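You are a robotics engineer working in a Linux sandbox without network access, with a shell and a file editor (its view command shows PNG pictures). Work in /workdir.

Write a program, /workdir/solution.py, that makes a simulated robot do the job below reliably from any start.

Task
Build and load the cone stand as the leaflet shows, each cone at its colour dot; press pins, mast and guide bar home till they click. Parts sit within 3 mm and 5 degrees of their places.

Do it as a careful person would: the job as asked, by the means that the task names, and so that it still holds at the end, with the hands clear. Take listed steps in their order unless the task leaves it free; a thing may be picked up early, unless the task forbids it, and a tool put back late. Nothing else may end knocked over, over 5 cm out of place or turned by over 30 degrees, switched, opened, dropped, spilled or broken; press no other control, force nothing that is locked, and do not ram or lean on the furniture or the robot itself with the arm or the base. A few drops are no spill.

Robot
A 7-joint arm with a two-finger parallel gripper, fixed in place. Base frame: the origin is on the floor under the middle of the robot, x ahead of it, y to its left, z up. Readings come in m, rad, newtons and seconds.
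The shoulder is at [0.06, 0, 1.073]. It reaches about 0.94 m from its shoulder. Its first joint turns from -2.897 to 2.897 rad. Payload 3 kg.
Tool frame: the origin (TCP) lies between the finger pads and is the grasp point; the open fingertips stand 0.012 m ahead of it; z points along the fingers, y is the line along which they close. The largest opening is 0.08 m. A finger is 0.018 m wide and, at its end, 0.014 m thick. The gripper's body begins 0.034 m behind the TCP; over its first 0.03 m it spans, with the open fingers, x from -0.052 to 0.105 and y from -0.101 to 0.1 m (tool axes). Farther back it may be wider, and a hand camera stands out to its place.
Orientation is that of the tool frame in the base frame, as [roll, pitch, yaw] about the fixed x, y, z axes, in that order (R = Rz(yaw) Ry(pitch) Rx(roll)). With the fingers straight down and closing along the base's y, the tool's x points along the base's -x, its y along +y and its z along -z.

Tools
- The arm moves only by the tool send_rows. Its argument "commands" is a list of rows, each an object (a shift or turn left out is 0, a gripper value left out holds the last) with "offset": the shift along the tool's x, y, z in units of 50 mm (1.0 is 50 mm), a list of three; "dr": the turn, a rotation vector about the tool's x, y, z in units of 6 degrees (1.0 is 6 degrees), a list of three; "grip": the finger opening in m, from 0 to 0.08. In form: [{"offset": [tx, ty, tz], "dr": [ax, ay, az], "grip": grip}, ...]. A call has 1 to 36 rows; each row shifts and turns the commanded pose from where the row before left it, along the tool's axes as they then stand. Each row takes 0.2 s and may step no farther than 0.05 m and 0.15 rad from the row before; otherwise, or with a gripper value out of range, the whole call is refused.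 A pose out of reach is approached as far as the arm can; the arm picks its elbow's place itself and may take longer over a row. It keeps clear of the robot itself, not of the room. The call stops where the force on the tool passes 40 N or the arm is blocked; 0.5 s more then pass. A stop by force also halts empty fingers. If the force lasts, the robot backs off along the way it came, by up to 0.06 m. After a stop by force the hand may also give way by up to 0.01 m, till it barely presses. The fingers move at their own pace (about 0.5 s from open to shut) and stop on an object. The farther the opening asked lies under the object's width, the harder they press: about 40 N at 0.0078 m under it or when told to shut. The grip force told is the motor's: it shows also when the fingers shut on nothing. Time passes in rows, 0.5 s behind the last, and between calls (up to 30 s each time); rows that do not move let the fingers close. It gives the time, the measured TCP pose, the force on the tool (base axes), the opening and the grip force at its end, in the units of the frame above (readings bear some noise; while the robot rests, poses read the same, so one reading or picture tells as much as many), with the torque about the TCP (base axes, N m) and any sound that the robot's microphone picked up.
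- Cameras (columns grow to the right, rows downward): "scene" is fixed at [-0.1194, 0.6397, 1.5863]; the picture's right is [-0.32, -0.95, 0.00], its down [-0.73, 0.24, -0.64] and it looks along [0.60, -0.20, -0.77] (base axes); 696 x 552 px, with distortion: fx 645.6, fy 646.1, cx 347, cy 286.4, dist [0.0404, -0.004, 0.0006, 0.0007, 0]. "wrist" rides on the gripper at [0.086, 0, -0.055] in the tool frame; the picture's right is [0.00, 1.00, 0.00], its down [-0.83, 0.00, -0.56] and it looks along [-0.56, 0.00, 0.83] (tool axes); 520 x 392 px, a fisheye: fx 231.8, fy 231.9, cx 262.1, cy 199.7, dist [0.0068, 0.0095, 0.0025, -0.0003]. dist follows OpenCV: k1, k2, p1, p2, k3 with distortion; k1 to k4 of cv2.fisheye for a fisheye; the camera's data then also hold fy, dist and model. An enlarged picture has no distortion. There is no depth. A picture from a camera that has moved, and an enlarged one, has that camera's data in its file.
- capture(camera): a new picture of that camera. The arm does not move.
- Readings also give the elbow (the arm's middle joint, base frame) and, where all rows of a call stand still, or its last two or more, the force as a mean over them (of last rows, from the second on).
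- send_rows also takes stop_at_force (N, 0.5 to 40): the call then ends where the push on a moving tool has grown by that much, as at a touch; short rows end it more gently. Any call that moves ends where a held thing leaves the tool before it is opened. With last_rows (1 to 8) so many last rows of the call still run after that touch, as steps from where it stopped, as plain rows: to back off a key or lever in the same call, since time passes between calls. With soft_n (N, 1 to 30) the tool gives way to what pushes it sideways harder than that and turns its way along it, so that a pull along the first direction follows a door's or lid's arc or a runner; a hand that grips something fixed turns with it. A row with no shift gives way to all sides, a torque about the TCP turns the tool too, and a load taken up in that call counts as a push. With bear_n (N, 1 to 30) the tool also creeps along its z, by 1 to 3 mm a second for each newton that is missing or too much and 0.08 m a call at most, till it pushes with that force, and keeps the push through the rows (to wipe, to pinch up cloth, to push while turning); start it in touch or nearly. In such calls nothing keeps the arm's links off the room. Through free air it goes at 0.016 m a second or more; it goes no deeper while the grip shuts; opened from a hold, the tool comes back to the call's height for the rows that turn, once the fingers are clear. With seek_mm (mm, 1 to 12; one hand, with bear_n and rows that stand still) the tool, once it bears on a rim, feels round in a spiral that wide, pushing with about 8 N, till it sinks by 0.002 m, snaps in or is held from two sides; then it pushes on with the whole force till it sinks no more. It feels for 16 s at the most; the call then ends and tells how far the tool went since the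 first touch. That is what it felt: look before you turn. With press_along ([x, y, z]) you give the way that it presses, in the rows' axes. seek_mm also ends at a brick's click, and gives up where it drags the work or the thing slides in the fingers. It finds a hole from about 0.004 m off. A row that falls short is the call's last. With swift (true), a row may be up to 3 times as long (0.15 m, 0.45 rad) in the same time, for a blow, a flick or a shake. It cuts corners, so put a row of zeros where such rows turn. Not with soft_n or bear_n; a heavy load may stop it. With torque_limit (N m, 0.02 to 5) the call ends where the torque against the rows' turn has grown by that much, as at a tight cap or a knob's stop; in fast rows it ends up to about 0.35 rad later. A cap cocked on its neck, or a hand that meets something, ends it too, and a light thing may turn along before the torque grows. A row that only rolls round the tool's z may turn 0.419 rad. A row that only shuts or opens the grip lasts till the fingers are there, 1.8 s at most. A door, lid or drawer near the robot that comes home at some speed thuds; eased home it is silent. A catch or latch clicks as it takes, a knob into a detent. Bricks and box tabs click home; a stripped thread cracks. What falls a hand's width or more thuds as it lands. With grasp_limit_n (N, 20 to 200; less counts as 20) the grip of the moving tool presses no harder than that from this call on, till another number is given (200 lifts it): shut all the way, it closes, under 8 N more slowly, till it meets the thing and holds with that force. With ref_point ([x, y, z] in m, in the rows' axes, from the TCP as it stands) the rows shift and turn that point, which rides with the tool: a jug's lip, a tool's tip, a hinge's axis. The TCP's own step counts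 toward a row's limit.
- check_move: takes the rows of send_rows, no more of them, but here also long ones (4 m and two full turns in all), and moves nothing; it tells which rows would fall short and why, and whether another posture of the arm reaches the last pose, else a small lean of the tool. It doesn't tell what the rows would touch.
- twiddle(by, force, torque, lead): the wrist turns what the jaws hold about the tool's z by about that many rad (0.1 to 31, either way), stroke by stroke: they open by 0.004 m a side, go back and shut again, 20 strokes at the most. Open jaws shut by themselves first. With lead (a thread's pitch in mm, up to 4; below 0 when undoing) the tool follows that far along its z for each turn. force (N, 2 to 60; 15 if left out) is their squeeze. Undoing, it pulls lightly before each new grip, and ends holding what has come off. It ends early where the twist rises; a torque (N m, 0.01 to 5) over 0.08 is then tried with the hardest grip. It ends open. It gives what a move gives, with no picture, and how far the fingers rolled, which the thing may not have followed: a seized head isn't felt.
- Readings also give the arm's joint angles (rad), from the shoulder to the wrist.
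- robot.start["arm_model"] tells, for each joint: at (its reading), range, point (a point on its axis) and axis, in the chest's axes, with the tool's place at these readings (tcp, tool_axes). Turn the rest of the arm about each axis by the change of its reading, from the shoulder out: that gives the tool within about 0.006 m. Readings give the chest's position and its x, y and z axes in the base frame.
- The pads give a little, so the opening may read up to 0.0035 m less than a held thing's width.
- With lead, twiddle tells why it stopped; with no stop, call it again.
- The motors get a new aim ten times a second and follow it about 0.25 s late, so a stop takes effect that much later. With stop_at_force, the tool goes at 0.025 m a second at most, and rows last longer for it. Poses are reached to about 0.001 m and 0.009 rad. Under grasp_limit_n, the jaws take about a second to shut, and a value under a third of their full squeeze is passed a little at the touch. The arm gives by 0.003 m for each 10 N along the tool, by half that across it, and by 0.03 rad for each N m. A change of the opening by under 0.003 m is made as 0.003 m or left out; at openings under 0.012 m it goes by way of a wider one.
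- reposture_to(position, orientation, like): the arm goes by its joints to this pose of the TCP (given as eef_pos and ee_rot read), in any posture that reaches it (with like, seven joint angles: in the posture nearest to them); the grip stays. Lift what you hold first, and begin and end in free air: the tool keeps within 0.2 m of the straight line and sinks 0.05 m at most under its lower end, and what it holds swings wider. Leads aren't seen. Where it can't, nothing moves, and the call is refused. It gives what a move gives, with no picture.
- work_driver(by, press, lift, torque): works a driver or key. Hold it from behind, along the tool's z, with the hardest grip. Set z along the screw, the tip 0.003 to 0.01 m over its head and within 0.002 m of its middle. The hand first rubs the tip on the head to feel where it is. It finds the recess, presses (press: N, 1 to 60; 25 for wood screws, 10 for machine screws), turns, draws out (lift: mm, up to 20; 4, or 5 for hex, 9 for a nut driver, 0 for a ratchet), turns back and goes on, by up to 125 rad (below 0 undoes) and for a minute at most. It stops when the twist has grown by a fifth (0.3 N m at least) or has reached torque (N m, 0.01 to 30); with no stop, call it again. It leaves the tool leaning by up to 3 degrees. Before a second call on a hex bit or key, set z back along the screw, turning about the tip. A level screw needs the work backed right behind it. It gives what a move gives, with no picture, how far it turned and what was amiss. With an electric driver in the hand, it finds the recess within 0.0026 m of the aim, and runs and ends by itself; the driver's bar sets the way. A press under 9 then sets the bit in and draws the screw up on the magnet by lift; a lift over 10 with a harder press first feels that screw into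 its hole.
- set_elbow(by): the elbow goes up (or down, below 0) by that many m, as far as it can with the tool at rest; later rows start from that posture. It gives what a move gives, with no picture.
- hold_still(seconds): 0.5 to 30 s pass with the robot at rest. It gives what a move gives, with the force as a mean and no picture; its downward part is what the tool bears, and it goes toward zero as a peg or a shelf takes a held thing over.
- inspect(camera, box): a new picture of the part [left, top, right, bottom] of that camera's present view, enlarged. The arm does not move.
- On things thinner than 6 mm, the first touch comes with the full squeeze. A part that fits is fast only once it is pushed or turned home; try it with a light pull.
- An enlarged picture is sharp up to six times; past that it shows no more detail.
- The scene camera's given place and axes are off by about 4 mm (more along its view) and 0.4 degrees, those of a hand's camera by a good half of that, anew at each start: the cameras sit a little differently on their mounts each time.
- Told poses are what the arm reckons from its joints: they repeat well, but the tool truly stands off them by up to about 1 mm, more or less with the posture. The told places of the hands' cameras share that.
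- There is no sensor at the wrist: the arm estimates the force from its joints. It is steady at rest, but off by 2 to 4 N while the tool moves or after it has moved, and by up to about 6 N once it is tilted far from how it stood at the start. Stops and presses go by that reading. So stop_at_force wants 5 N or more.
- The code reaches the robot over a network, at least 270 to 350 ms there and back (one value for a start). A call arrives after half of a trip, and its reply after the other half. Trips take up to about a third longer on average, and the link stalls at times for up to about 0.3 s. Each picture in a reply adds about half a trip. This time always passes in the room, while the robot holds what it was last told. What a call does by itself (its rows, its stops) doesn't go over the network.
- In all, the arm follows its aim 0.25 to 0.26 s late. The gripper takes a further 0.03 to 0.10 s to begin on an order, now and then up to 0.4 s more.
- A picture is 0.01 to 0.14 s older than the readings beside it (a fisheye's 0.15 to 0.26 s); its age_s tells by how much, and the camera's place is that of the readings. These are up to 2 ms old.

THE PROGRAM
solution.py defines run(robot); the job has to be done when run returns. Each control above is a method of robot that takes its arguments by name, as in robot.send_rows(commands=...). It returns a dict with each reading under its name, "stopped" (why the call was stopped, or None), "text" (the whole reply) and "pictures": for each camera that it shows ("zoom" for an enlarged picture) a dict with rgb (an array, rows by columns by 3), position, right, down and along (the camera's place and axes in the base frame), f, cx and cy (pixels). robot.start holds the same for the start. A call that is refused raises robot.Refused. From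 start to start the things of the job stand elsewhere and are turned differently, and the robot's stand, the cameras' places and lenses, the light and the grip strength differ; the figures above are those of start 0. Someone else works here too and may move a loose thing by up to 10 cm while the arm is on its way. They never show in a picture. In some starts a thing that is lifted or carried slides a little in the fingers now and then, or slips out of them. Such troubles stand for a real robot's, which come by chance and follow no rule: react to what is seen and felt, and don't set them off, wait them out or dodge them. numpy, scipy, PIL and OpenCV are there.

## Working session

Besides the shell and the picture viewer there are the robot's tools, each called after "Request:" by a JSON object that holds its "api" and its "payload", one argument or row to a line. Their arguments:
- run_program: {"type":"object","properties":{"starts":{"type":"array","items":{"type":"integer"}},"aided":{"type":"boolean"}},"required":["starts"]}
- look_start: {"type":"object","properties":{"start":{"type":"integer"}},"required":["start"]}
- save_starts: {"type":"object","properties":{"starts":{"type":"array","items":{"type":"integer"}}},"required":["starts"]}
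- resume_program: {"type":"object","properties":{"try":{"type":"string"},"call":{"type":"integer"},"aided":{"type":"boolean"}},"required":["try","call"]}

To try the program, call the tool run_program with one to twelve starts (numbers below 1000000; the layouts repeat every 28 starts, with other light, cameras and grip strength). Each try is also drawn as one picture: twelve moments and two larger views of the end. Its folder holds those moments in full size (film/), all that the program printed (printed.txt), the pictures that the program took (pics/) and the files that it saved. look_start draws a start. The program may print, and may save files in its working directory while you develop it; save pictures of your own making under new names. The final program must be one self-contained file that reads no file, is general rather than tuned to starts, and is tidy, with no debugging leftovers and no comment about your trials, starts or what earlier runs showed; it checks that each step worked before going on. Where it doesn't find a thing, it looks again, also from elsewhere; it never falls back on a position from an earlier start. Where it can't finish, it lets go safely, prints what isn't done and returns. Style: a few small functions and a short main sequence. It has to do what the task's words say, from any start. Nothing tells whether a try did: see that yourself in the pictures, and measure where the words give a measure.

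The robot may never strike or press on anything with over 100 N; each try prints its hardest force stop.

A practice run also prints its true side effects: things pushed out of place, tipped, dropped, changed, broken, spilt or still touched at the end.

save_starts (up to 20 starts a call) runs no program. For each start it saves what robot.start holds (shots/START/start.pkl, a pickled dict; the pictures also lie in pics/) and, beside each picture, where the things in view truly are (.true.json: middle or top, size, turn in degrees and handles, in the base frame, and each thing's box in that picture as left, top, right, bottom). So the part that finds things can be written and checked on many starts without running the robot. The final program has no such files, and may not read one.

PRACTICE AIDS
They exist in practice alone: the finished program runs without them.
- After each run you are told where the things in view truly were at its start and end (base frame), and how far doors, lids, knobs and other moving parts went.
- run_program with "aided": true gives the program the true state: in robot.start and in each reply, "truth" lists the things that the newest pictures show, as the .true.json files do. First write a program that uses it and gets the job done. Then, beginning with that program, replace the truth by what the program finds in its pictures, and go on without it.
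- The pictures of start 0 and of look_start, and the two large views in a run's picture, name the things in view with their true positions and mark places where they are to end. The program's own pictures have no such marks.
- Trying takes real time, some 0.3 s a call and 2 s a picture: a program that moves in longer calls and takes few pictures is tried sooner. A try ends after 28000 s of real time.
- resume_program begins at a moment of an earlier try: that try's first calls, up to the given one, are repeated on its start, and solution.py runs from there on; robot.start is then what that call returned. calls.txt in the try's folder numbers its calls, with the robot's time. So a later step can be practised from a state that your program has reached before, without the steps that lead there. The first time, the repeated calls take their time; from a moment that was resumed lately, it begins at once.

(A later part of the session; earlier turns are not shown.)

View /workdir/w/a.png

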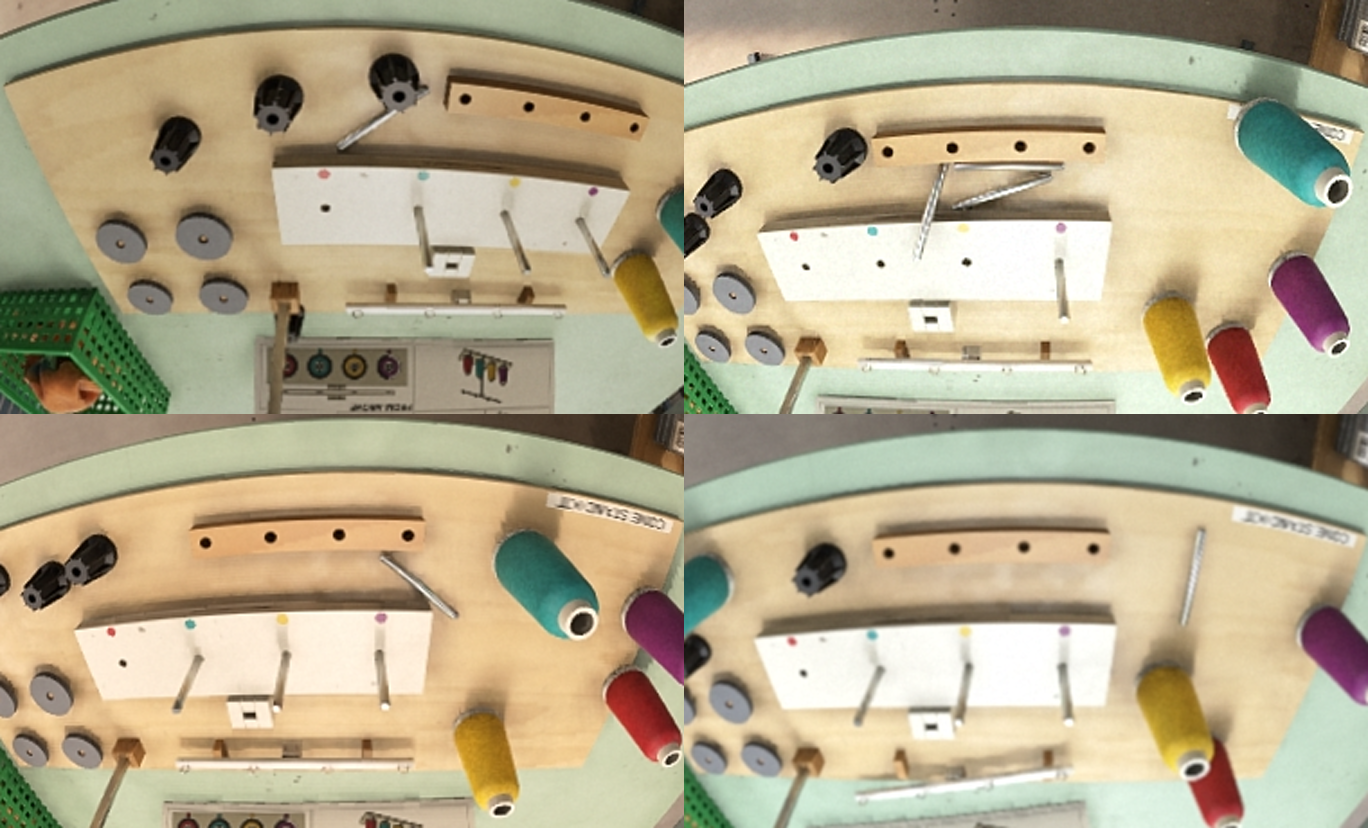

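```bash
cd /workdir; for r in 41 39; do grep -B13 -m1 "not go in" runs/017_start$r/notes.txt | cut -c1-150; echo; done; grep -h -A4 "PICK pin" runs/017_*/notes.txt | grep down | cut -c1-90 | head -30
```

```text
[63] hand q 0.71 0.71 [ 0.6 -0.1  0.1] [ 1.3 -0.1  0.1] [-0.   0.5 -0. ] 0.008 36.1
[65]   HEARD snap
[65] down 1.6 of 0.0 [-0.4 -0.1] [0.9, 0.9, -7.4] True 90 0
[69] check q 0.73 [-0.2  1.3  1.1] [ 0.1 -0.1 57.3]
[69] PICK pin(-134,-102,21|0^135) cost 0.80 rise 0 105 0
[71] pick q 0.64 [-0.9  1.1  0.4] 0.7061
[74] grip 0.0077 36.2 [0.5 0.1 0.2]
[78] hand q 0.49 0.49 [ 1.8 -0.1  4.6] [-2.5 -0.1  4.5] [ 0.  -3.2 -0. ] 0.0077 35.6
[83] down 10.6 of 0.0 [ 0.8 -0.1] [1.2, 0.0, 0.3] False 75 4
[87] hand q 0.50 0.51 [ 0.6  0.  -0.5] [ 0.9  0.  -0.5] [0.  0.3 0. ] 0.0077 36.2
[92] down 11.3 of 0.0 [0.5 0.2] [0.7, 0.4, 1.1] False 75 4
[96] hand q 0.51 0.51 [ 0.2 -0.1  0.1] [ 1.1 -0.1  0.1] [-0.   0.6 -0. ] 0.0077 36.2
[98] down 11.4 of 0.0 [-0.4  0.2] [2.1, -0.5, 1.4] False 75 3
[98] TROUBLE it does not go in

      pin(-35,-102,20|0^124) -> pin(-36,-113,18|162^35) 0.21 
      pin(39,0,27|0^0) -> pin(37,3,41|171^-42) 0.19 
      pin(0,-1,15|121^9) -> pin(4,-0,16|111^-1) 0.59 
      pin(16,13,-11|47^-149) -> pin(4,-0,16|69^179) 0.63
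[157] PICK pin(-134,-102,20|0^158) cost 0.80 rise 0 128 0
[159] pick q 0.67 [-1.1  0.7  0.3] 0.662
[162] grip 0.0078 31.1 [-0.3 -0.4  0.4]
[164] hand q 0.74 0.74 [ 0.7 -0.4 -0.5] [ 0.4 -0.3 -0.5] [-0.1 -0.2  0. ] 0.0078 30.9
[167] down 23.5 of 0.0 [-0.5 -0.2] [-0.1, 0.7, 2.9] False 105 1
[169] hand q 0.74 0.74 [ 0.2  0.  -0.1] [ 0.4  0.  -0.1] [-0.   0.2 -0. ] 0.0078 30.7
[174] down 22.9 of 0.0 [ 0.1 -0.4] [1.2, 1.0, 0.8] False 105 1
[176] hand q 0.73 0.73 [ 0.1 -0.  -0.1] [ 0.9 -0.3 -0.1] [ 0.2  0.6 -0. ] 0.0078 30.7
[181] down 23.6 of 0.0 [-0.4 -0.3] [0.1, 1.1, 0.1] False 105 0
[181] TROUBLE it does not go in

[30] down 2.6 of 0.0 [-0.3  0.2] [0.2, -0.1, -3.3] False 105 0
[46] down 8.3 of 0.0 [-0.2  0.2] [-1.0, -0.7, -3.3] False 105 1
[113] down 2.4 of 0.0 [-0.5 -0.2] [-1.1, 0.1, -3.3] False 90 0
[30] down 3.6 of 0.0 [-0.2 -0.2] [-1.4, -1.4, 1.1] False 120 1
[49] down 3.2 of 0.0 [0.3 0.2] [-1.1, 0.7, -2.1] False 105 1
[65] down 1.9 of 0.0 [-0.2 -0.4] [-0.7, -0.3, -3.0] False 105 0
[84] down 2.7 of 0.0 [0.5 0. ] [-0.2, 0.2, -3.6] False 90 1
[125] down 22.7 of 0.0 [-0.   0.2] [-1.0, -0.6, 1.7] False 105 1
[194] down 22.2 of 0.0 [-0.5  0.1] [-0.9, 0.6, -1.2] False 105 1
[80] down 1.8 of 0.0 [0.4 0. ] [0.6, 1.0, -0.7] False 120 0
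[99] down 1.7 of 0.0 [ 0.  -0.2] [0.9, 1.6, -3.5] False 105 0
[167] down 23.5 of 0.0 [-0.5 -0.2] [-0.1, 0.7, 2.9] False 105 1
[241] down 22.8 of 0.0 [-0.1  0.4] [1.4, 1.4, 2.5] False 105 1
[382] down 0.7 of 0.0 [-0.  -0.1] [-1.3, 2.8, 8.8] False -180 50
[394] down 1.7 of 0.0 [-0.4 -0.1] [0.3, 1.4, -3.8] False 105 1
[28] down 3.6 of 0.0 [ 0.2 -0.5] [-1.3, -1.8, -1.6] False 105 1
[48] down 3.2 of 0.0 [-0.5 -0.1] [-0.4, -0.6, -0.3] False 105 0
[112] down 23.5 of 0.0 [-0.3 -0.3] [-0.6, -0.5, 1.8] False 90 1
[195] down 4.0 of 0.0 [-0.   0.2] [-0.1, 1.6, -4.4] False -30 61
[210] down 1.6 of 0.0 [-0.1  0.5] [-0.3, 0.6, -2.9] False 90 1
[30] down 2.1 of 0.0 [ 0.3 -0.3] [2.1, 0.0, -3.5] False 105 1
[49] down 3.2 of 0.0 [-0.3  0.2] [2.3, 0.2, -3.2] False 90 1
[83] down 10.6 of 0.0 [ 0.8 -0.1] [1.2, 0.0, 0.3] False 75 4
[156] down 3.7 of 0.0 [0.3 0.1] [1.4, 1.1, -0.8] False 75 0
```

```bash
cd /workdir && wc -l src/*.py && cat src/10_head.py src/20_shapes.py src/25_kit.py
```

```text
   82 src/10_head.py
   52 src/20_shapes.py
  122 src/25_kit.py
   63 src/30_camera.py
   93 src/40_fit.py
  186 src/50_arm.py
   56 src/60_base.py
  193 src/70_survey.py
  115 src/80_plan.py
   97 src/85_bench.py
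  285 src/90_job.py
 1344 total
"""Build and load the overlock cone stand: pins, felt pads, holders, cones, mast, guide bar.

Parts are found with the wrist camera by fitting their outlines, measured again in the hand,
set down by feel and checked by sight.  Lengths are in metres and angles in radians.
"""
import itertools
from collections import namedtuple
from contextlib import suppress
from dataclasses import dataclass

import cv2
import numpy as np
from scipy import ndimage
from scipy.optimize import least_squares
from scipy.spatial import cKDTree
from scipy.spatial.transform import Rotation

MM = 0.001
DEG = np.pi / 180
X, Y, Z = np.eye(3)


class Trouble(Exception):
    """A step did not work."""


# ---------------------------------------------------------------- geometry

def unit(v):
    return v / np.maximum(np.linalg.norm(v, axis=-1, keepdims=True), 1e-12)


def turn(vector):
    return cv2.Rodrigues(np.asarray(vector, float))[0]


def angle(a, b):
    return np.arccos(np.clip(unit(a) @ unit(b), -1, 1))


def swing(a, b):
    """The shortest rotation that takes direction a to direction b."""
    return turn(unit(np.cross(a, b)) * angle(a, b))


def heading(axis):
    """Axes with this z and a level y."""
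    return turn(Z * np.arctan2(axis[1], axis[0])) @ turn(Y * angle(axis, Z))


def grid(*ranges):
    return np.array(list(itertools.product(*ranges)), float)


class Pose:
    """A place p and axes R; pose @ pose chains them and pose(points) maps points."""

    def __init__(self, p, R=np.eye(3)):
        self.p, self.R = np.array(p, float), np.array(R, float)

    def __matmul__(self, other):
        return Pose(self(other.p), self.R @ other.R)

    def __call__(self, points):
        return np.asarray(points) @ self.R.T + self.p

    @property
    def inv(self):
        return Pose(-self.p @ self.R, self.R.T)

    @property
    def axis(self):
        return self.R[:, 2]

    def shifted(self, by):
        return Pose(self.p + by, self.R)

    def nudged(self, step):
        """Shifted by step[:3] and turned by step[3:], in its own axes."""
        return self @ Pose(step[:3], turn(step[3:]))


# ---------------------------------------------------------------- shapes

Shape = namedtuple("Shape", "skin at along face_a face_b convex sharp")
ROUND = np.array([(np.cos(a), np.sin(a)) for a in np.arange(48) * 7.5 * DEG])


def oblong(width, depth, chamfer=0):
    x, y = width / 2, depth / 2
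    half = np.array([(x, y - chamfer), (x - chamfer, y), (chamfer - x, y), (-x, y - chamfer)])
    return np.r_[half, -half][::1 if chamfer else 2]


def dotted(start, end, pitch):
    count = max(int(np.ceil(np.linalg.norm(end - start, axis=-1).max() / pitch)), 1)
    return np.linspace(start, end, 2 * count + 1)[1::2]


def solid(section, profile, pose=Pose((0, 0, 0)), pitch=2 * MM):
    """Points on the skin and the edges of a cross-section swept along a profile of (scale, height) in mm.

    The profile runs up the outside.  Its first and last entries only tell how the faces go on.
    """
    rings = np.array([np.c_[section * s, np.full(len(section), z)] for s, z in profile]) * MM
    after = np.roll(rings, -1, 1)
    faces = unit(np.cross(after[:-1] - rings[1:], after[1:] - rings[:-1]))
    found = []

    def add(start, end, a, b, convex):
        found.extend((at, unit(end - start), a, b, convex, a @ b < 0.8) for at in dotted(start, end, pitch))

    for i, j in itertools.product(range(1, len(rings) - 1), range(len(section))):
        below, above = faces[i - 1, j], faces[i, j]
        add(rings[i, j], after[i, j], below, above, (rings[i + 1, j] - rings[i, j]) @ below < 0)
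        if i < len(rings) - 2 and profile[i + 1][1] > profile[i][1]:
            add(rings[i, j], rings[i + 1, j], faces[i, j - 1], above, True)
    loops = dotted(rings, after, pitch).swapaxes(0, 1)
    skin = np.concatenate([dotted(a, b, pitch).reshape(-1, 3) for a, b in zip(loops, loops[1:])])
    skin = skin[np.unique(np.round(2 * skin / pitch), axis=0, return_index=True)[1]]
    at, along, a, b, convex, sharp = map(np.array, zip(*found))
    return Shape(pose(skin), pose(at), along @ pose.R.T, a @ pose.R.T, b @ pose.R.T, convex, sharp)


def joined(*solids):
    return Shape(*map(np.concatenate, zip(*solids)))


def block(x, y, z, pitch=4):
    """Points on the faces of a box that spans the given ranges in mm."""
    points = grid(*(np.linspace(a, b, int(np.ceil((b - a) / pitch)) + 1) for a, b in (x, y, z)))
    return points[(points == points.min(0)).any(1) | (points == points.max(0)).any(1)] * MM


# ---------------------------------------------------------------- the kit

# The base's frame has its origin in the middle of its top, x along the row of holes and y toward the mast.
# A part's own frame has its origin under its foot and z along its axis.
BOARD, TABLE = -22 * MM, -32 * MM
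HOLES = grid([-117, -39, 39, 117], [0], [0]) * MM
DOTS = HOLES - 34.5 * MM * Y
SOCKET = np.array([0, 58, 0]) * MM
RACK = grid([-135, -85, -35, 15], [-101], [-21.5]) * MM
PEGS = grid([235, 327], [39, 129], [-15]) * MM
STAND = np.array([165, 129, -22]) * MM
FIXTURES = np.r_[block((-392, 392), (-152, 172), (-23, -22), 2), block((-156, 156), (-41, 41), (-1, 0), 2),
                 block((-20, 20), (41, 74), (9, 10), 2), block((-152, 32), (-113, -89), (-11, -10), 2),
                 block((152, 178), (116, 142), (1, 2), 2), block((-113, -101), (122, 146), (-5, -4), 2),
                 block((41, 53), (122, 146), (-5, -4), 2),
                 *(peg + block((-4, 4), (-4, 4), (7, 8), 2) for peg in PEGS)]

PIN_SHAPE = solid(ROUND, [(0, 0), (3, 0), (4, 1.3), (4, 82.7), (2.4, 85), (0, 85)])
PAD_SHAPE, SQUASHED_PAD = (solid(ROUND * (1, squash), [(4.5, 1), (5.5, 0), (28, 0), (28, 8), (5.5, 8), (4.5, 7)])
                           for squash in (1, 0.85))
HOLDER_SHAPE = joined(solid(ROUND, [(4.4, 1), (4.4, 0), (18, 0), (18, 6), (12.5, 40), (12.4, 40.5)]),
                      solid(ROUND, [(10.5, 39), (10.5, 40), (4.4, 40), (4.4, 39)]))
CONE_SHAPE = solid(ROUND, [(0, 0), (26.3, 0), (26.3, 6), (27.6, 16.8), (21.3, 91), (12.2, 101.5), (11.5, 110),
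                           (8.4, 110), (8.4, 100)])
MAST_SHAPE = solid(oblong(12, 8, 1), [(0, 0), (0.8, 0), (1, 1), (1, 209), (0.8, 210), (0, 210)])
BAR_SHAPE = joined(solid(oblong(12, 5), [(0, -130), (1, -130), (1, 130), (0, 130)],
                         Pose(Z * 21.6 * MM, np.c_[Y, Z, X]), 5 * MM),
                   solid(oblong(19.4, 15.4), [(0, 0), (1, 0), (1, 17), (1, 18)], pitch=MM),
                   *(solid(ROUND[::3], [(4.4, -0.7), (5.9, -0.7), (5.9, 0.7), (4.4, 0.7)],
                           Pose(hole + Z * 31.7 * MM, np.c_[Z, X, Y])) for hole in HOLES))

# Colours: log red over green, log blue over green and log brightness, each against the board's wood, and tolerances.
COLOURS = {"table": ((-0.21, 0.08, -0.2), (0.09, 0.12, 0.7)), "green": ((-1.0, -0.3, -1.2), (0.55, 0.3, 0.9)),
           "white": ((-0.11, 0.19, 0.2), (0.08, 0.09, 0.22)), "grey": ((-0.11, 0.25, -0.3), (0.08, 0.08, 0.25)),
           "black": ((-0.03, 0.12, -1.8), (0.22, 0.22, 0.9)),
           "purple": ((0.65, 0.8, -0.85), (0.35, 0.38, 0.8)), "yellow": ((0.12, -0.95, -0.6), (0.2, 0.5, 0.8)),
           "teal": ((-0.87, 0.17, -0.75), (0.42, 0.2, 0.8)), "red": ((1.0, 0.14, -1.1), (0.45, 0.22, 0.8))}


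@dataclass(eq=False)
class Kind:
    name: str
    shape: Shape
    length: float
    width: float
    opening: float  # of the fingers, to take it
    grips: list  # where it can be held, best first: how far over its foot, and from how many degrees round its axis
    seat: float  # how far over the base its foot ends
    entry: float = 70 * MM  # how far over the base its foot first meets what it goes onto or into
    slide: float = 0  # how far it may be left to slide down by itself
    sunk: float = 0  # how much of it is hidden where it stands
    squeeze: float = 0  # the opening that holds it
    rolls: tuple = (0,)  # how far it lets the closing fingers rock it, in degrees
    round: bool = True
    thin: bool = False
    clicks: bool = False
    reversible: bool = False
    colour: str = None
    clear: float = 0.6  # how well its outline fits a close picture
    held: Shape = None  # its shape in the fingers, if they squash it

    @property
    def spins(self):
        """The turns round its axis that leave it as it was."""
        count = 24 if self.round else 2
        return [Pose((0, 0, 0), turn(Z * 2 * np.pi * i / count)) for i in range(count)]

    @property
    def long_way(self):
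        return np.eye(3)[np.ptp(self.shape.skin, axis=0).argmax()]


ROCKING = (0, 10, -10, 20, -20)
PIN = Kind("pin", PIN_SHAPE, 0.085, 0.008, 0.024, [(0.075, 0), (0.045, 0), (0.012, 0)], -0.015, entry=0, sunk=0.018,
           thin=True, clicks=True, clear=0.7)
PAD = Kind("felt pad", PAD_SHAPE, 0.008, 0.056, 0.08, [(0.009, 0)], 0, slide=0.045, squeeze=0.047, reversible=True,
           colour="grey", held=SQUASHED_PAD)
HOLDER = Kind("holder", HOLDER_SHAPE, 0.04, 0.033, 0.057, [(0.028, 0), (0.012, 0)], 0.008, slide=0.035, rolls=ROCKING,
              colour="black")
CONES = [Kind(colour + " cone", CONE_SHAPE, 0.11, 0.046, 0.07, [(0.083, 0), (0.055, 0)], 0.008, slide=0.003,
              colour=colour) for colour in ("purple", "yellow", "teal", "red")]
MAST = Kind("mast", MAST_SHAPE, 0.21, 0.012, 0.03, grid((0.198, 0.15, 0.11), (0, 90)), -0.016, entry=0.01, sunk=0.036,
            round=False, thin=True, clicks=True, reversible=True, clear=0.48)
BAR = Kind("guide bar", BAR_SHAPE, 0.026, 0.015, 0.039, [(0.021, 0), (0.003, 90)], 0.178, entry=0.194, rolls=ROCKING,
           round=False, thin=True, clicks=True, colour="white", clear=0.34)


@dataclass(eq=False)
class Part:
    kind: Kind
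    pose: Pose

    @property
    def middle(self):
        return self.pose(Z * self.kind.length / 2)

    @property
    def upright(self):
        return self.pose.axis[2] > 0.95

    @property
    def lying(self):
        return abs(self.pose.axis[2]) < 0.7

    @property
    def flipped(self):
        return Part(self.kind, self.pose @ Pose(Z * self.kind.length, turn(X * np.pi)))

    @property
    def ends(self):
        """The part and, if either end may go first, the part turned over."""
        return [self, self.flipped][:1 + self.kind.reversible]

    @property
    def skin(self):
        return self.pose(self.kind.shape.skin)

    def sits_at(self, target):
        return self.kind is target.kind and np.linalg.norm(self.middle - target.middle) < 2.6 * MM and any(
            angle(end.pose.axis, target.pose.axis) < 4 * DEG for end in self.ends)
```

```bash
cd /workdir && cat src/30_camera.py src/40_fit.py src/50_arm.py
```

```text
# ---------------------------------------------------------------- pictures

class View:
    """A picture and its camera, corrected by `mount` (a shift and a turn in the camera's axes)."""

    def __init__(self, data, mount=np.zeros(6)):
        u, _, v = np.linalg.svd(np.stack([data["right"], data["down"], data["along"]], 1))
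        self.told = Pose(data["position"], u @ v)
        self.pose = self.told.nudged(mount)
        self.f = np.array([data["f"], data.get("fy", data["f"])])
        self.centre = np.array([data["cx"], data["cy"]])
        self.model, self.dist = data.get("model"), data.get("dist")
        self.rgb, self.blurs = data["rgb"], {}
        self.hidden = np.zeros(self.rgb.shape[:2], np.uint8)
        if self.model == "fisheye":
            rows, columns = np.indices(self.hidden.shape)
            self.hidden[np.hypot(columns - data["cx"], rows - data["cy"]) > 1.08 * data["f"]] = 1

    def pixels(self, points):
        q = self.pose.inv(points)
        if self.model == "fisheye":
            r = np.maximum(np.hypot(q[..., 0], q[..., 1]), 1e-9)
            t = np.arctan2(r, q[..., 2])
            flat = q[..., :2] * (t * np.polyval([*self.dist[::-1], 1], t * t) / r)[..., None]
        else:
            flat = q[..., :2] / np.maximum(q[..., 2:], 1e-3)
            if self.model:
                flat = flat * (1 + self.dist[0] * (flat ** 2).sum(-1, keepdims=True))
        return flat * self.f + self.centre

    def on_level(self, pixels, height):
        """The points at a height that the pixels show (not for the fisheye)."""
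        flat = (pixels - self.centre) / self.f
        if self.model:
            flat = flat / (1 + self.dist[0] * (flat ** 2).sum(-1, keepdims=True))
        rays = np.c_[flat, np.ones(len(flat))] @ self.pose.R.T
        return self.pose.p + rays * (height - self.pose.p[2]) / np.minimum(rays[:, 2:], -1e-3)

    def hide(self, points):
        """Leave out what the hull of these points covers."""
        points = points[self.pose.inv(points)[:, 2] > 0.005]
        if len(points):
            hull = cv2.convexHull(np.clip(self.pixels(points), -30000, 30000).astype("i4"))
            cv2.fillConvexPoly(self.hidden, hull, 1)

    def shows(self, pixels):
        height, width = self.hidden.shape
        x, y = np.moveaxis(np.round(pixels).astype(int), -1, 0)
        inside = (x > 1) & (y > 1) & (x < width - 2) & (y < height - 2)
        return inside & (self.hidden[np.clip(y, 0, height - 1), np.clip(x, 0, width - 1)] == 0)

    def blurred(self, sigma):
        level = max(-1, round(2 * np.log2(sigma)))
        if level not in self.blurs:
            self.blurs[level] = cv2.GaussianBlur(self.rgb.astype("f4"), (0, 0), 2 ** (level / 2))
        return self.blurs[level]


def sample(image, pixels):
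    """The image's values at a table of pixels."""
    return cv2.remap(image, pixels.astype("f4"), None, cv2.INTER_LINEAR, borderMode=cv2.BORDER_REPLICATE)


# ---------------------------------------------------------------- fitting outlines to pictures

STEPS = np.arange(-12, 13)


def outline(shape, pose, view):
    """The edge points that a camera sees, and their outward normals across the line of sight."""
    sight = pose.inv(view.pose.p) - shape.at
    a, b = (shape.face_a * sight).sum(1) > 0, (shape.face_b * sight).sum(1) > 0
    keep = np.flatnonzero(((a != b) & shape.convex) | (a & b & shape.sharp))
    keep = keep[view.shows(view.pixels(pose(shape.at[keep])))]
    normal = unit(np.cross(shape.along[keep], sight[keep]))
    normal *= np.where(((shape.face_a[keep] + shape.face_b[keep]) * normal).sum(1) < 0, -1, 1)[:, None]
    return pose(shape.at[keep]), normal @ pose.R.T


def edge_strength(view, points, normals, step):
    """Edges met across each outline point: their offsets (in steps) and strengths (0 to 1)."""
    at = view.pixels(points)
    across = view.pixels(points + normals * step) - at
    image = view.blurred(0.6 * np.median(np.linalg.norm(across, axis=1)))
    line = at[:, None] + across[:, None] * np.arange(STEPS[0] - 2, STEPS[-1] + 3)[:, None]
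    aside = across[:, None, ::-1] * (1.5, -1.5)
    left, right = sample(image, line + aside), sample(image, line - aside)
    seen = (left + right + sample(image, line)) / 3
    level = np.sqrt(np.median(seen.mean(2), axis=1)[:, None] / 128 + 0.1)
    change = np.linalg.norm(seen[:, 2:] - seen[:, :-2], axis=2) / level
    slant = np.linalg.norm(left - right, axis=2)[:, 1:-1] / level
    before, here, after = change[:, :-2], change[:, 1:-1], change[:, 2:]
    offset = STEPS + np.clip((after - before) / (2 * np.maximum(2 * here - before - after, 1e-6)), -0.5, 0.5)
    clear = np.maximum(here - slant[:, 1:-1], 0) ** 2
    return offset, clear / (clear + 12 ** 2) * (here >= before) * (here > after)


def best_step(slopes, offsets, strengths, so_far, wide):
    """The step of the pose that brings most outline points onto edges, and how well each then lies on one."""
    table = np.pad(np.minimum(ndimage.gaussian_filter1d(strengths, 1, axis=1, mode="constant"), 0.4), ((0, 0), (1, 1)))

    def best(tries):
        index = np.clip(np.round(tries @ slopes.T) - STEPS[0] + 1, 0, len(STEPS) + 1).astype(int)
        return tries[(table[np.arange(len(table)), index].mean(1) - 0.002 * ((so_far + tries) ** 2).sum(1)).argmax()]

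    def near(width):
        return strengths * np.exp(-0.5 * ((offsets - (slopes @ step)[:, None]) / width) ** 2)

    step, random = np.zeros(6), np.random.default_rng(0)
    for scale in np.array([1, 0.5, 0.25])[:3 * wide] * min(1, 9 / np.abs(slopes).sum(1).mean()):
        step = best(np.r_[[step], step + random.normal(size=(400, 6)) * scale])
    for way in np.linalg.eigh(slopes.T @ slopes)[1].T[::-1]:
        step = best(step + np.linspace(-8, 8, 17)[:, None] * way / max(np.abs(slopes @ way).max(), 5))
    for width in (2, 1.5, 1.5, 1, 1, 1):
        pull = near(width)
        weight = pull.sum(1) / (pull.sum(1) + 0.3) / (4 * width ** 2)
        aim = (pull * offsets).sum(1) / (pull.sum(1) + 1e-9)
        step = np.linalg.solve((slopes.T * weight) @ slopes + np.eye(6), slopes.T @ (weight * aim) - so_far)
    return step, near(2).max(1)


def fit(shape, guess, views, frame, shifts, turns, finest=0.15 * MM):
    """The pose that lays the outline on the pictures' edges, and the share of it that found one.

    The guess may be off by about `shifts` (mm) along and `turns` (degrees) round the axes of `frame`.
    """
    spread, total = np.r_[np.multiply(shifts, MM), np.multiply(turns, DEG)], np.zeros(6)
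    local = frame.inv @ guess
    sway = np.linalg.norm(np.cross(local(shape.at)[::7, None], np.diag(spread[3:])), axis=2).max()
    pitch = max(np.linalg.norm(spread[:3]) + sway, 4 * finest) / 6
    for stage, pitch in enumerate([pitch, *np.geomspace(pitch, finest, 2 + int(np.log2(max(pitch / finest, 1))))]):
        now, found = frame.nudged(total * spread), []
        for view in views:
            at, normal = outline(shape, now @ local, view)
            if len(at):
                slopes = np.c_[normal @ now.R, np.cross(at - now.p, normal) @ now.R] * spread / pitch
                found.append((slopes, *edge_strength(view, at, normal, pitch)))
        if sum(len(one[0]) for one in found) < 20:
            return guess, 0.0
        step, on_edge = best_step(*map(np.concatenate, zip(*found)), total, stage < 2)
        total = total + step
    return frame.nudged(total * spread) @ local, float(on_edge.sum() / (len(on_edge) + 30))


def refit(part, views, shifts, turns, finest=0.15 * MM):
    """The part where the pictures show it, and how well it fits.  It may be off across, up and in its lean."""
    frame = Pose(part.middle, turn(Z * yaw_of(part.pose.R)))
    spin = 0 if part.kind.round and part.upright else turns[1]
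    shape = part.kind.shape
    if part.kind.sunk and part.upright:
        shape = Shape(shape.skin, *(column[shape.at[:, 2] > part.kind.sunk] for column in shape[1:]))
    pose, quality = fit(shape, part.pose, views, frame, (shifts[0], shifts[0], shifts[1]),
                        (turns[0], turns[0], spin), finest)
    return Part(part.kind, pose), quality


# ---------------------------------------------------------------- the arm

LENS = Pose((0.086, 0, -0.055), np.c_[Y, turn(Y * -34.2 * DEG) @ -X, turn(Y * -34.2 * DEG) @ Z])
PALM = block((-21, 21), (-102, 102), (-100, -34), 6)
HAND = np.r_[PALM, block((-32, 32), (-102, 102), (-100, -60), 8), block((-52, -31), (-18, 18), (-85, -47), 6),
             block((75, 107), (-14, 14), (-80, -47), 6), block((30, 80), (-6, 6), (-100, -66), 6),
             block((-46, 46), (-65, 90), (-160, -100), 10), block((-48, 48), (-48, 48), (-270, -160), 12)]
FINGER = np.r_[block((-9.5, 9.5), (0, 14), (-8, 12), 4), block((-10.5, 10.5), (0, 26), (-36, -8), 4)]
BALL = unit(block((-1, 1), (-1, 1), (-1, 1), 0.3))


def fingers(opening):
    return [(FINGER + Y * opening / 2) * (1, side, 1) for side in (1, -1)]


def facing(yaw, tilt=0.0):
    """Tool axes with the fingers down, the camera looking toward `yaw` and the tips swung that way by `tilt`."""
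    return turn(Z * yaw) @ turn(Y * (np.pi - tilt))


def yaw_of(R):
    return np.arctan2(-R[0, 1], R[1, 1])


def wrapped(a):
    return (a + np.pi) % (2 * np.pi) - np.pi


class Joints:
    """The arm's joints: they tell in advance which poses it reaches, and where its wrist then is."""

    def __init__(self, start):
        model = start["arm_model"]
        chest = Pose(start["chest position"], np.transpose(start["chest axes"]))
        self.at, (self.low, self.high) = np.array(model["at"]), np.transpose(model["range"]) + [[0.1], [-0.1]]
        self.low[3] = 0.75  # the elbow keeps a little bend
        self.points, self.axes = chest(model["point"]), np.array(model["axis"]) @ chest.R.T
        self.tool = chest @ Pose(model["tcp"], np.transpose(model["tool_axes"]))

    def bearing(self, pose):
        return np.arctan2(*(pose.p - self.points[0])[1::-1])

    def twist(self, pose):
        """Roughly the last joint's angle at a pose."""
        middle = (self.low[6] + self.high[6]) / 2
        return middle + wrapped(self.bearing(pose) - yaw_of(pose.R) - middle)

    def forward(self, q):
        R, p, points, axes = np.tile(np.eye(3), (len(q), 1, 1)), np.zeros((len(q), 3)), [], []
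        for j in range(7):
            axes.append(R @ self.axes[j])
            points.append(R @ self.points[j] + p)
            step = Rotation.from_rotvec(axes[j] * (q[:, j:j + 1] - self.at[j])).as_matrix()
            R, p = step @ R, np.einsum("nij,nj->ni", step, p - points[j]) + points[j]
        return R @ self.tool.p + p, R @ self.tool.R, np.stack(points, 1), np.stack(axes, 1)

    def solve(self, poses):
        """For each pose: whether it is reached, the joint angles, and points on the wrist."""
        goal_p, goal_R = np.array([pose.p for pose in poses]), np.array([pose.R for pose in poses])
        q = np.array([(self.bearing(pose), 0.3, 0, 1.8, 0, 1.0, self.twist(pose)) for pose in poses])
        for _ in range(20):
            p, R, points, axes = self.forward(q)
            miss = np.c_[goal_p - p, 0.3 * Rotation.from_matrix(goal_R @ R.swapaxes(1, 2)).as_rotvec()]
            J = np.concatenate([np.cross(axes, p[:, None] - points), 0.3 * axes], 2)
            step = (J @ np.linalg.solve(J.swapaxes(1, 2) @ J + 2e-4 * np.eye(6), miss[..., None]))[..., 0]
            q = np.clip(q + step / np.maximum(np.abs(step).max(1, keepdims=True) / 0.4, 1), self.low, self.high)
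        wrist = [points[:, 5, None] + axes[:, 5, None] * side + 0.055 * BALL for side in (-0.06, 0, 0.06)]
        return np.linalg.norm(miss, axis=1) < 1.5 * MM, q, np.concatenate(wrist, 1)

    def line(self, a, b, step=0.04):
        """Poses that ease from a to b in a straight line, turning the way that the last joint allows."""
        spin = wrapped(self.bearing(b) - self.bearing(a)) - self.twist(b) + self.twist(a)
        lean = Rotation.from_matrix(a.R.T @ turn(-Z * spin) @ b.R).as_rotvec()
        rows = max(np.linalg.norm(b.p - a.p), 0.3 * (abs(spin) + np.linalg.norm(lean))) / step
        pace = np.ones(max(int(np.ceil(rows)), 1) + (rows > 1.5))
        if len(pace) > 2:
            pace[[0, -1]] = 0.5
        return [Pose(a.p + (b.p - a.p) * t, turn(Z * spin * t) @ a.R @ turn(lean * t))
                for t in np.cumsum(pace) / pace.sum()]


def as_rows(path):
    steps = [a.inv @ b for a, b in zip(path, path[1:])]
    return [{"offset": (s.p / 0.05).tolist(), "dr": (Rotation.from_matrix(s.R).as_rotvec() / (6 * DEG)).tolist()}
            for s in steps]


class Arm:
    """Moves the tool and takes pictures.  `pose` is where the tool was last sent, as the wrist camera tells it."""

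    def __init__(self, robot):
        self.robot, self.reading, self.joints = robot, robot.start, Joints(robot.start)
        self.fisheye, self.mount = View(robot.start["pictures"]["wrist"]), np.zeros(6)
        self.offset, self.clicked = Pose((0, 0, 0)), False
        self.pose = self.measured

    @property
    def reckoned(self):
        return Pose(self.reading["eef_pos"], Rotation.from_euler("xyz", self.reading["ee_rot"]).as_matrix())

    @property
    def measured(self):
        return self.offset @ self.reckoned

    @property
    def opening(self):
        return self.reading["gripper_width"]

    def follow(self, path, grip=None, **options):
        """Run through the poses; False if something stopped the tool on the way."""
        for first in range(0, len(path), 36):
            part = path[first:first + 36]
            rows = as_rows([self.pose, *part])
            if grip is not None:
                rows[0]["grip"] = float(grip)
            self.reading = self.robot.send_rows(commands=rows, **options)
            self.clicked |= "snap" in str(self.reading.get("heard"))
            if self.reading["stopped"] or any("out of reach" in key for key in self.reading):
                self.pose = self.measured
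                return False
            self.pose = part[-1]
        return True

    def go(self, *stops, **options):
        """Move in straight lines from stop to stop, and come to rest at each."""
        legs = zip((self.pose, *stops), stops)
        return self.follow([pose for a, b in legs for pose in [*self.joints.line(a, b), b]], **options)

    def ease(self, *stops, **options):
        """Like `go`, but making up for how far the tool now stands off."""
        self.pose = self.measured
        return self.go(*stops, **options)

    def settle(self, pose):
        """Go to a pose as exactly as can be."""
        self.go(pose)
        for _ in range(3):
            if np.linalg.norm((self.measured.p - pose.p)[:2]) > 0.35 * MM:
                self.ease(pose)

    def feel(self, way):
        """Bear lightly on a rim and feel round for the hole."""
        self.follow([self.pose] * 2, bear_n=9, seek_mm=3, press_along=(way @ self.pose.R).tolist())
        self.pose = self.measured

    @property
    def askew(self):
        """Whether the elbow has wandered to one side."""
        return abs(self.reading["joint angles"][2]) > 0.7

    def straighten(self):
        like = self.joints.solve([self.pose])[1][0].tolist()
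        self.reading = self.robot.reposture_to(position=self.reading["eef_pos"], orientation=self.reading["ee_rot"], like=like)
        self.pose = self.measured

    def grip(self, opening):
        if not self.follow([self.pose] * 4, grip=opening):
            self.follow([self.pose] * 4, grip=opening)

    def holds(self, kind):
        return self.opening > kind.width / 2 and self.reading["gripper_force"] > 1

    def looks(self, part):
        """An enlarged picture of a part, and of a long part a second one of what lies near its foot."""
        skin = part.skin
        reach = np.linalg.norm(skin - part.pose.p, axis=1)
        return [self.look(points) for points in [skin, skin[reach < 0.055]][:1 + (reach.max() > 0.125)]]

    def look(self, points=None):
        """A wrist picture, enlarged round the points if some are given and in view."""
        low = high = [0, 0]
        if points is not None:
            self.fisheye.pose = (self.pose @ LENS).nudged(self.mount)
            pixels, size = self.fisheye.pixels(points), self.fisheye.hidden.shape[::-1]
            low, high = np.clip([pixels.min(0) - 12, pixels.max(0) + 12], 0, size).astype(int).tolist()
        if min(np.subtract(high, low)) < 10:
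            view = View(self.robot.capture(camera="wrist")["pictures"]["wrist"], self.mount)
        else:
            view = View(self.robot.inspect(camera="wrist", box=low + high)["pictures"]["zoom"], self.mount)
        self.pose = view.told @ LENS.inv
        self.offset = self.pose @ self.reckoned.inv
        for body in [PALM, *fingers(self.opening)]:
            view.hide(self.pose(body))
        return view
```

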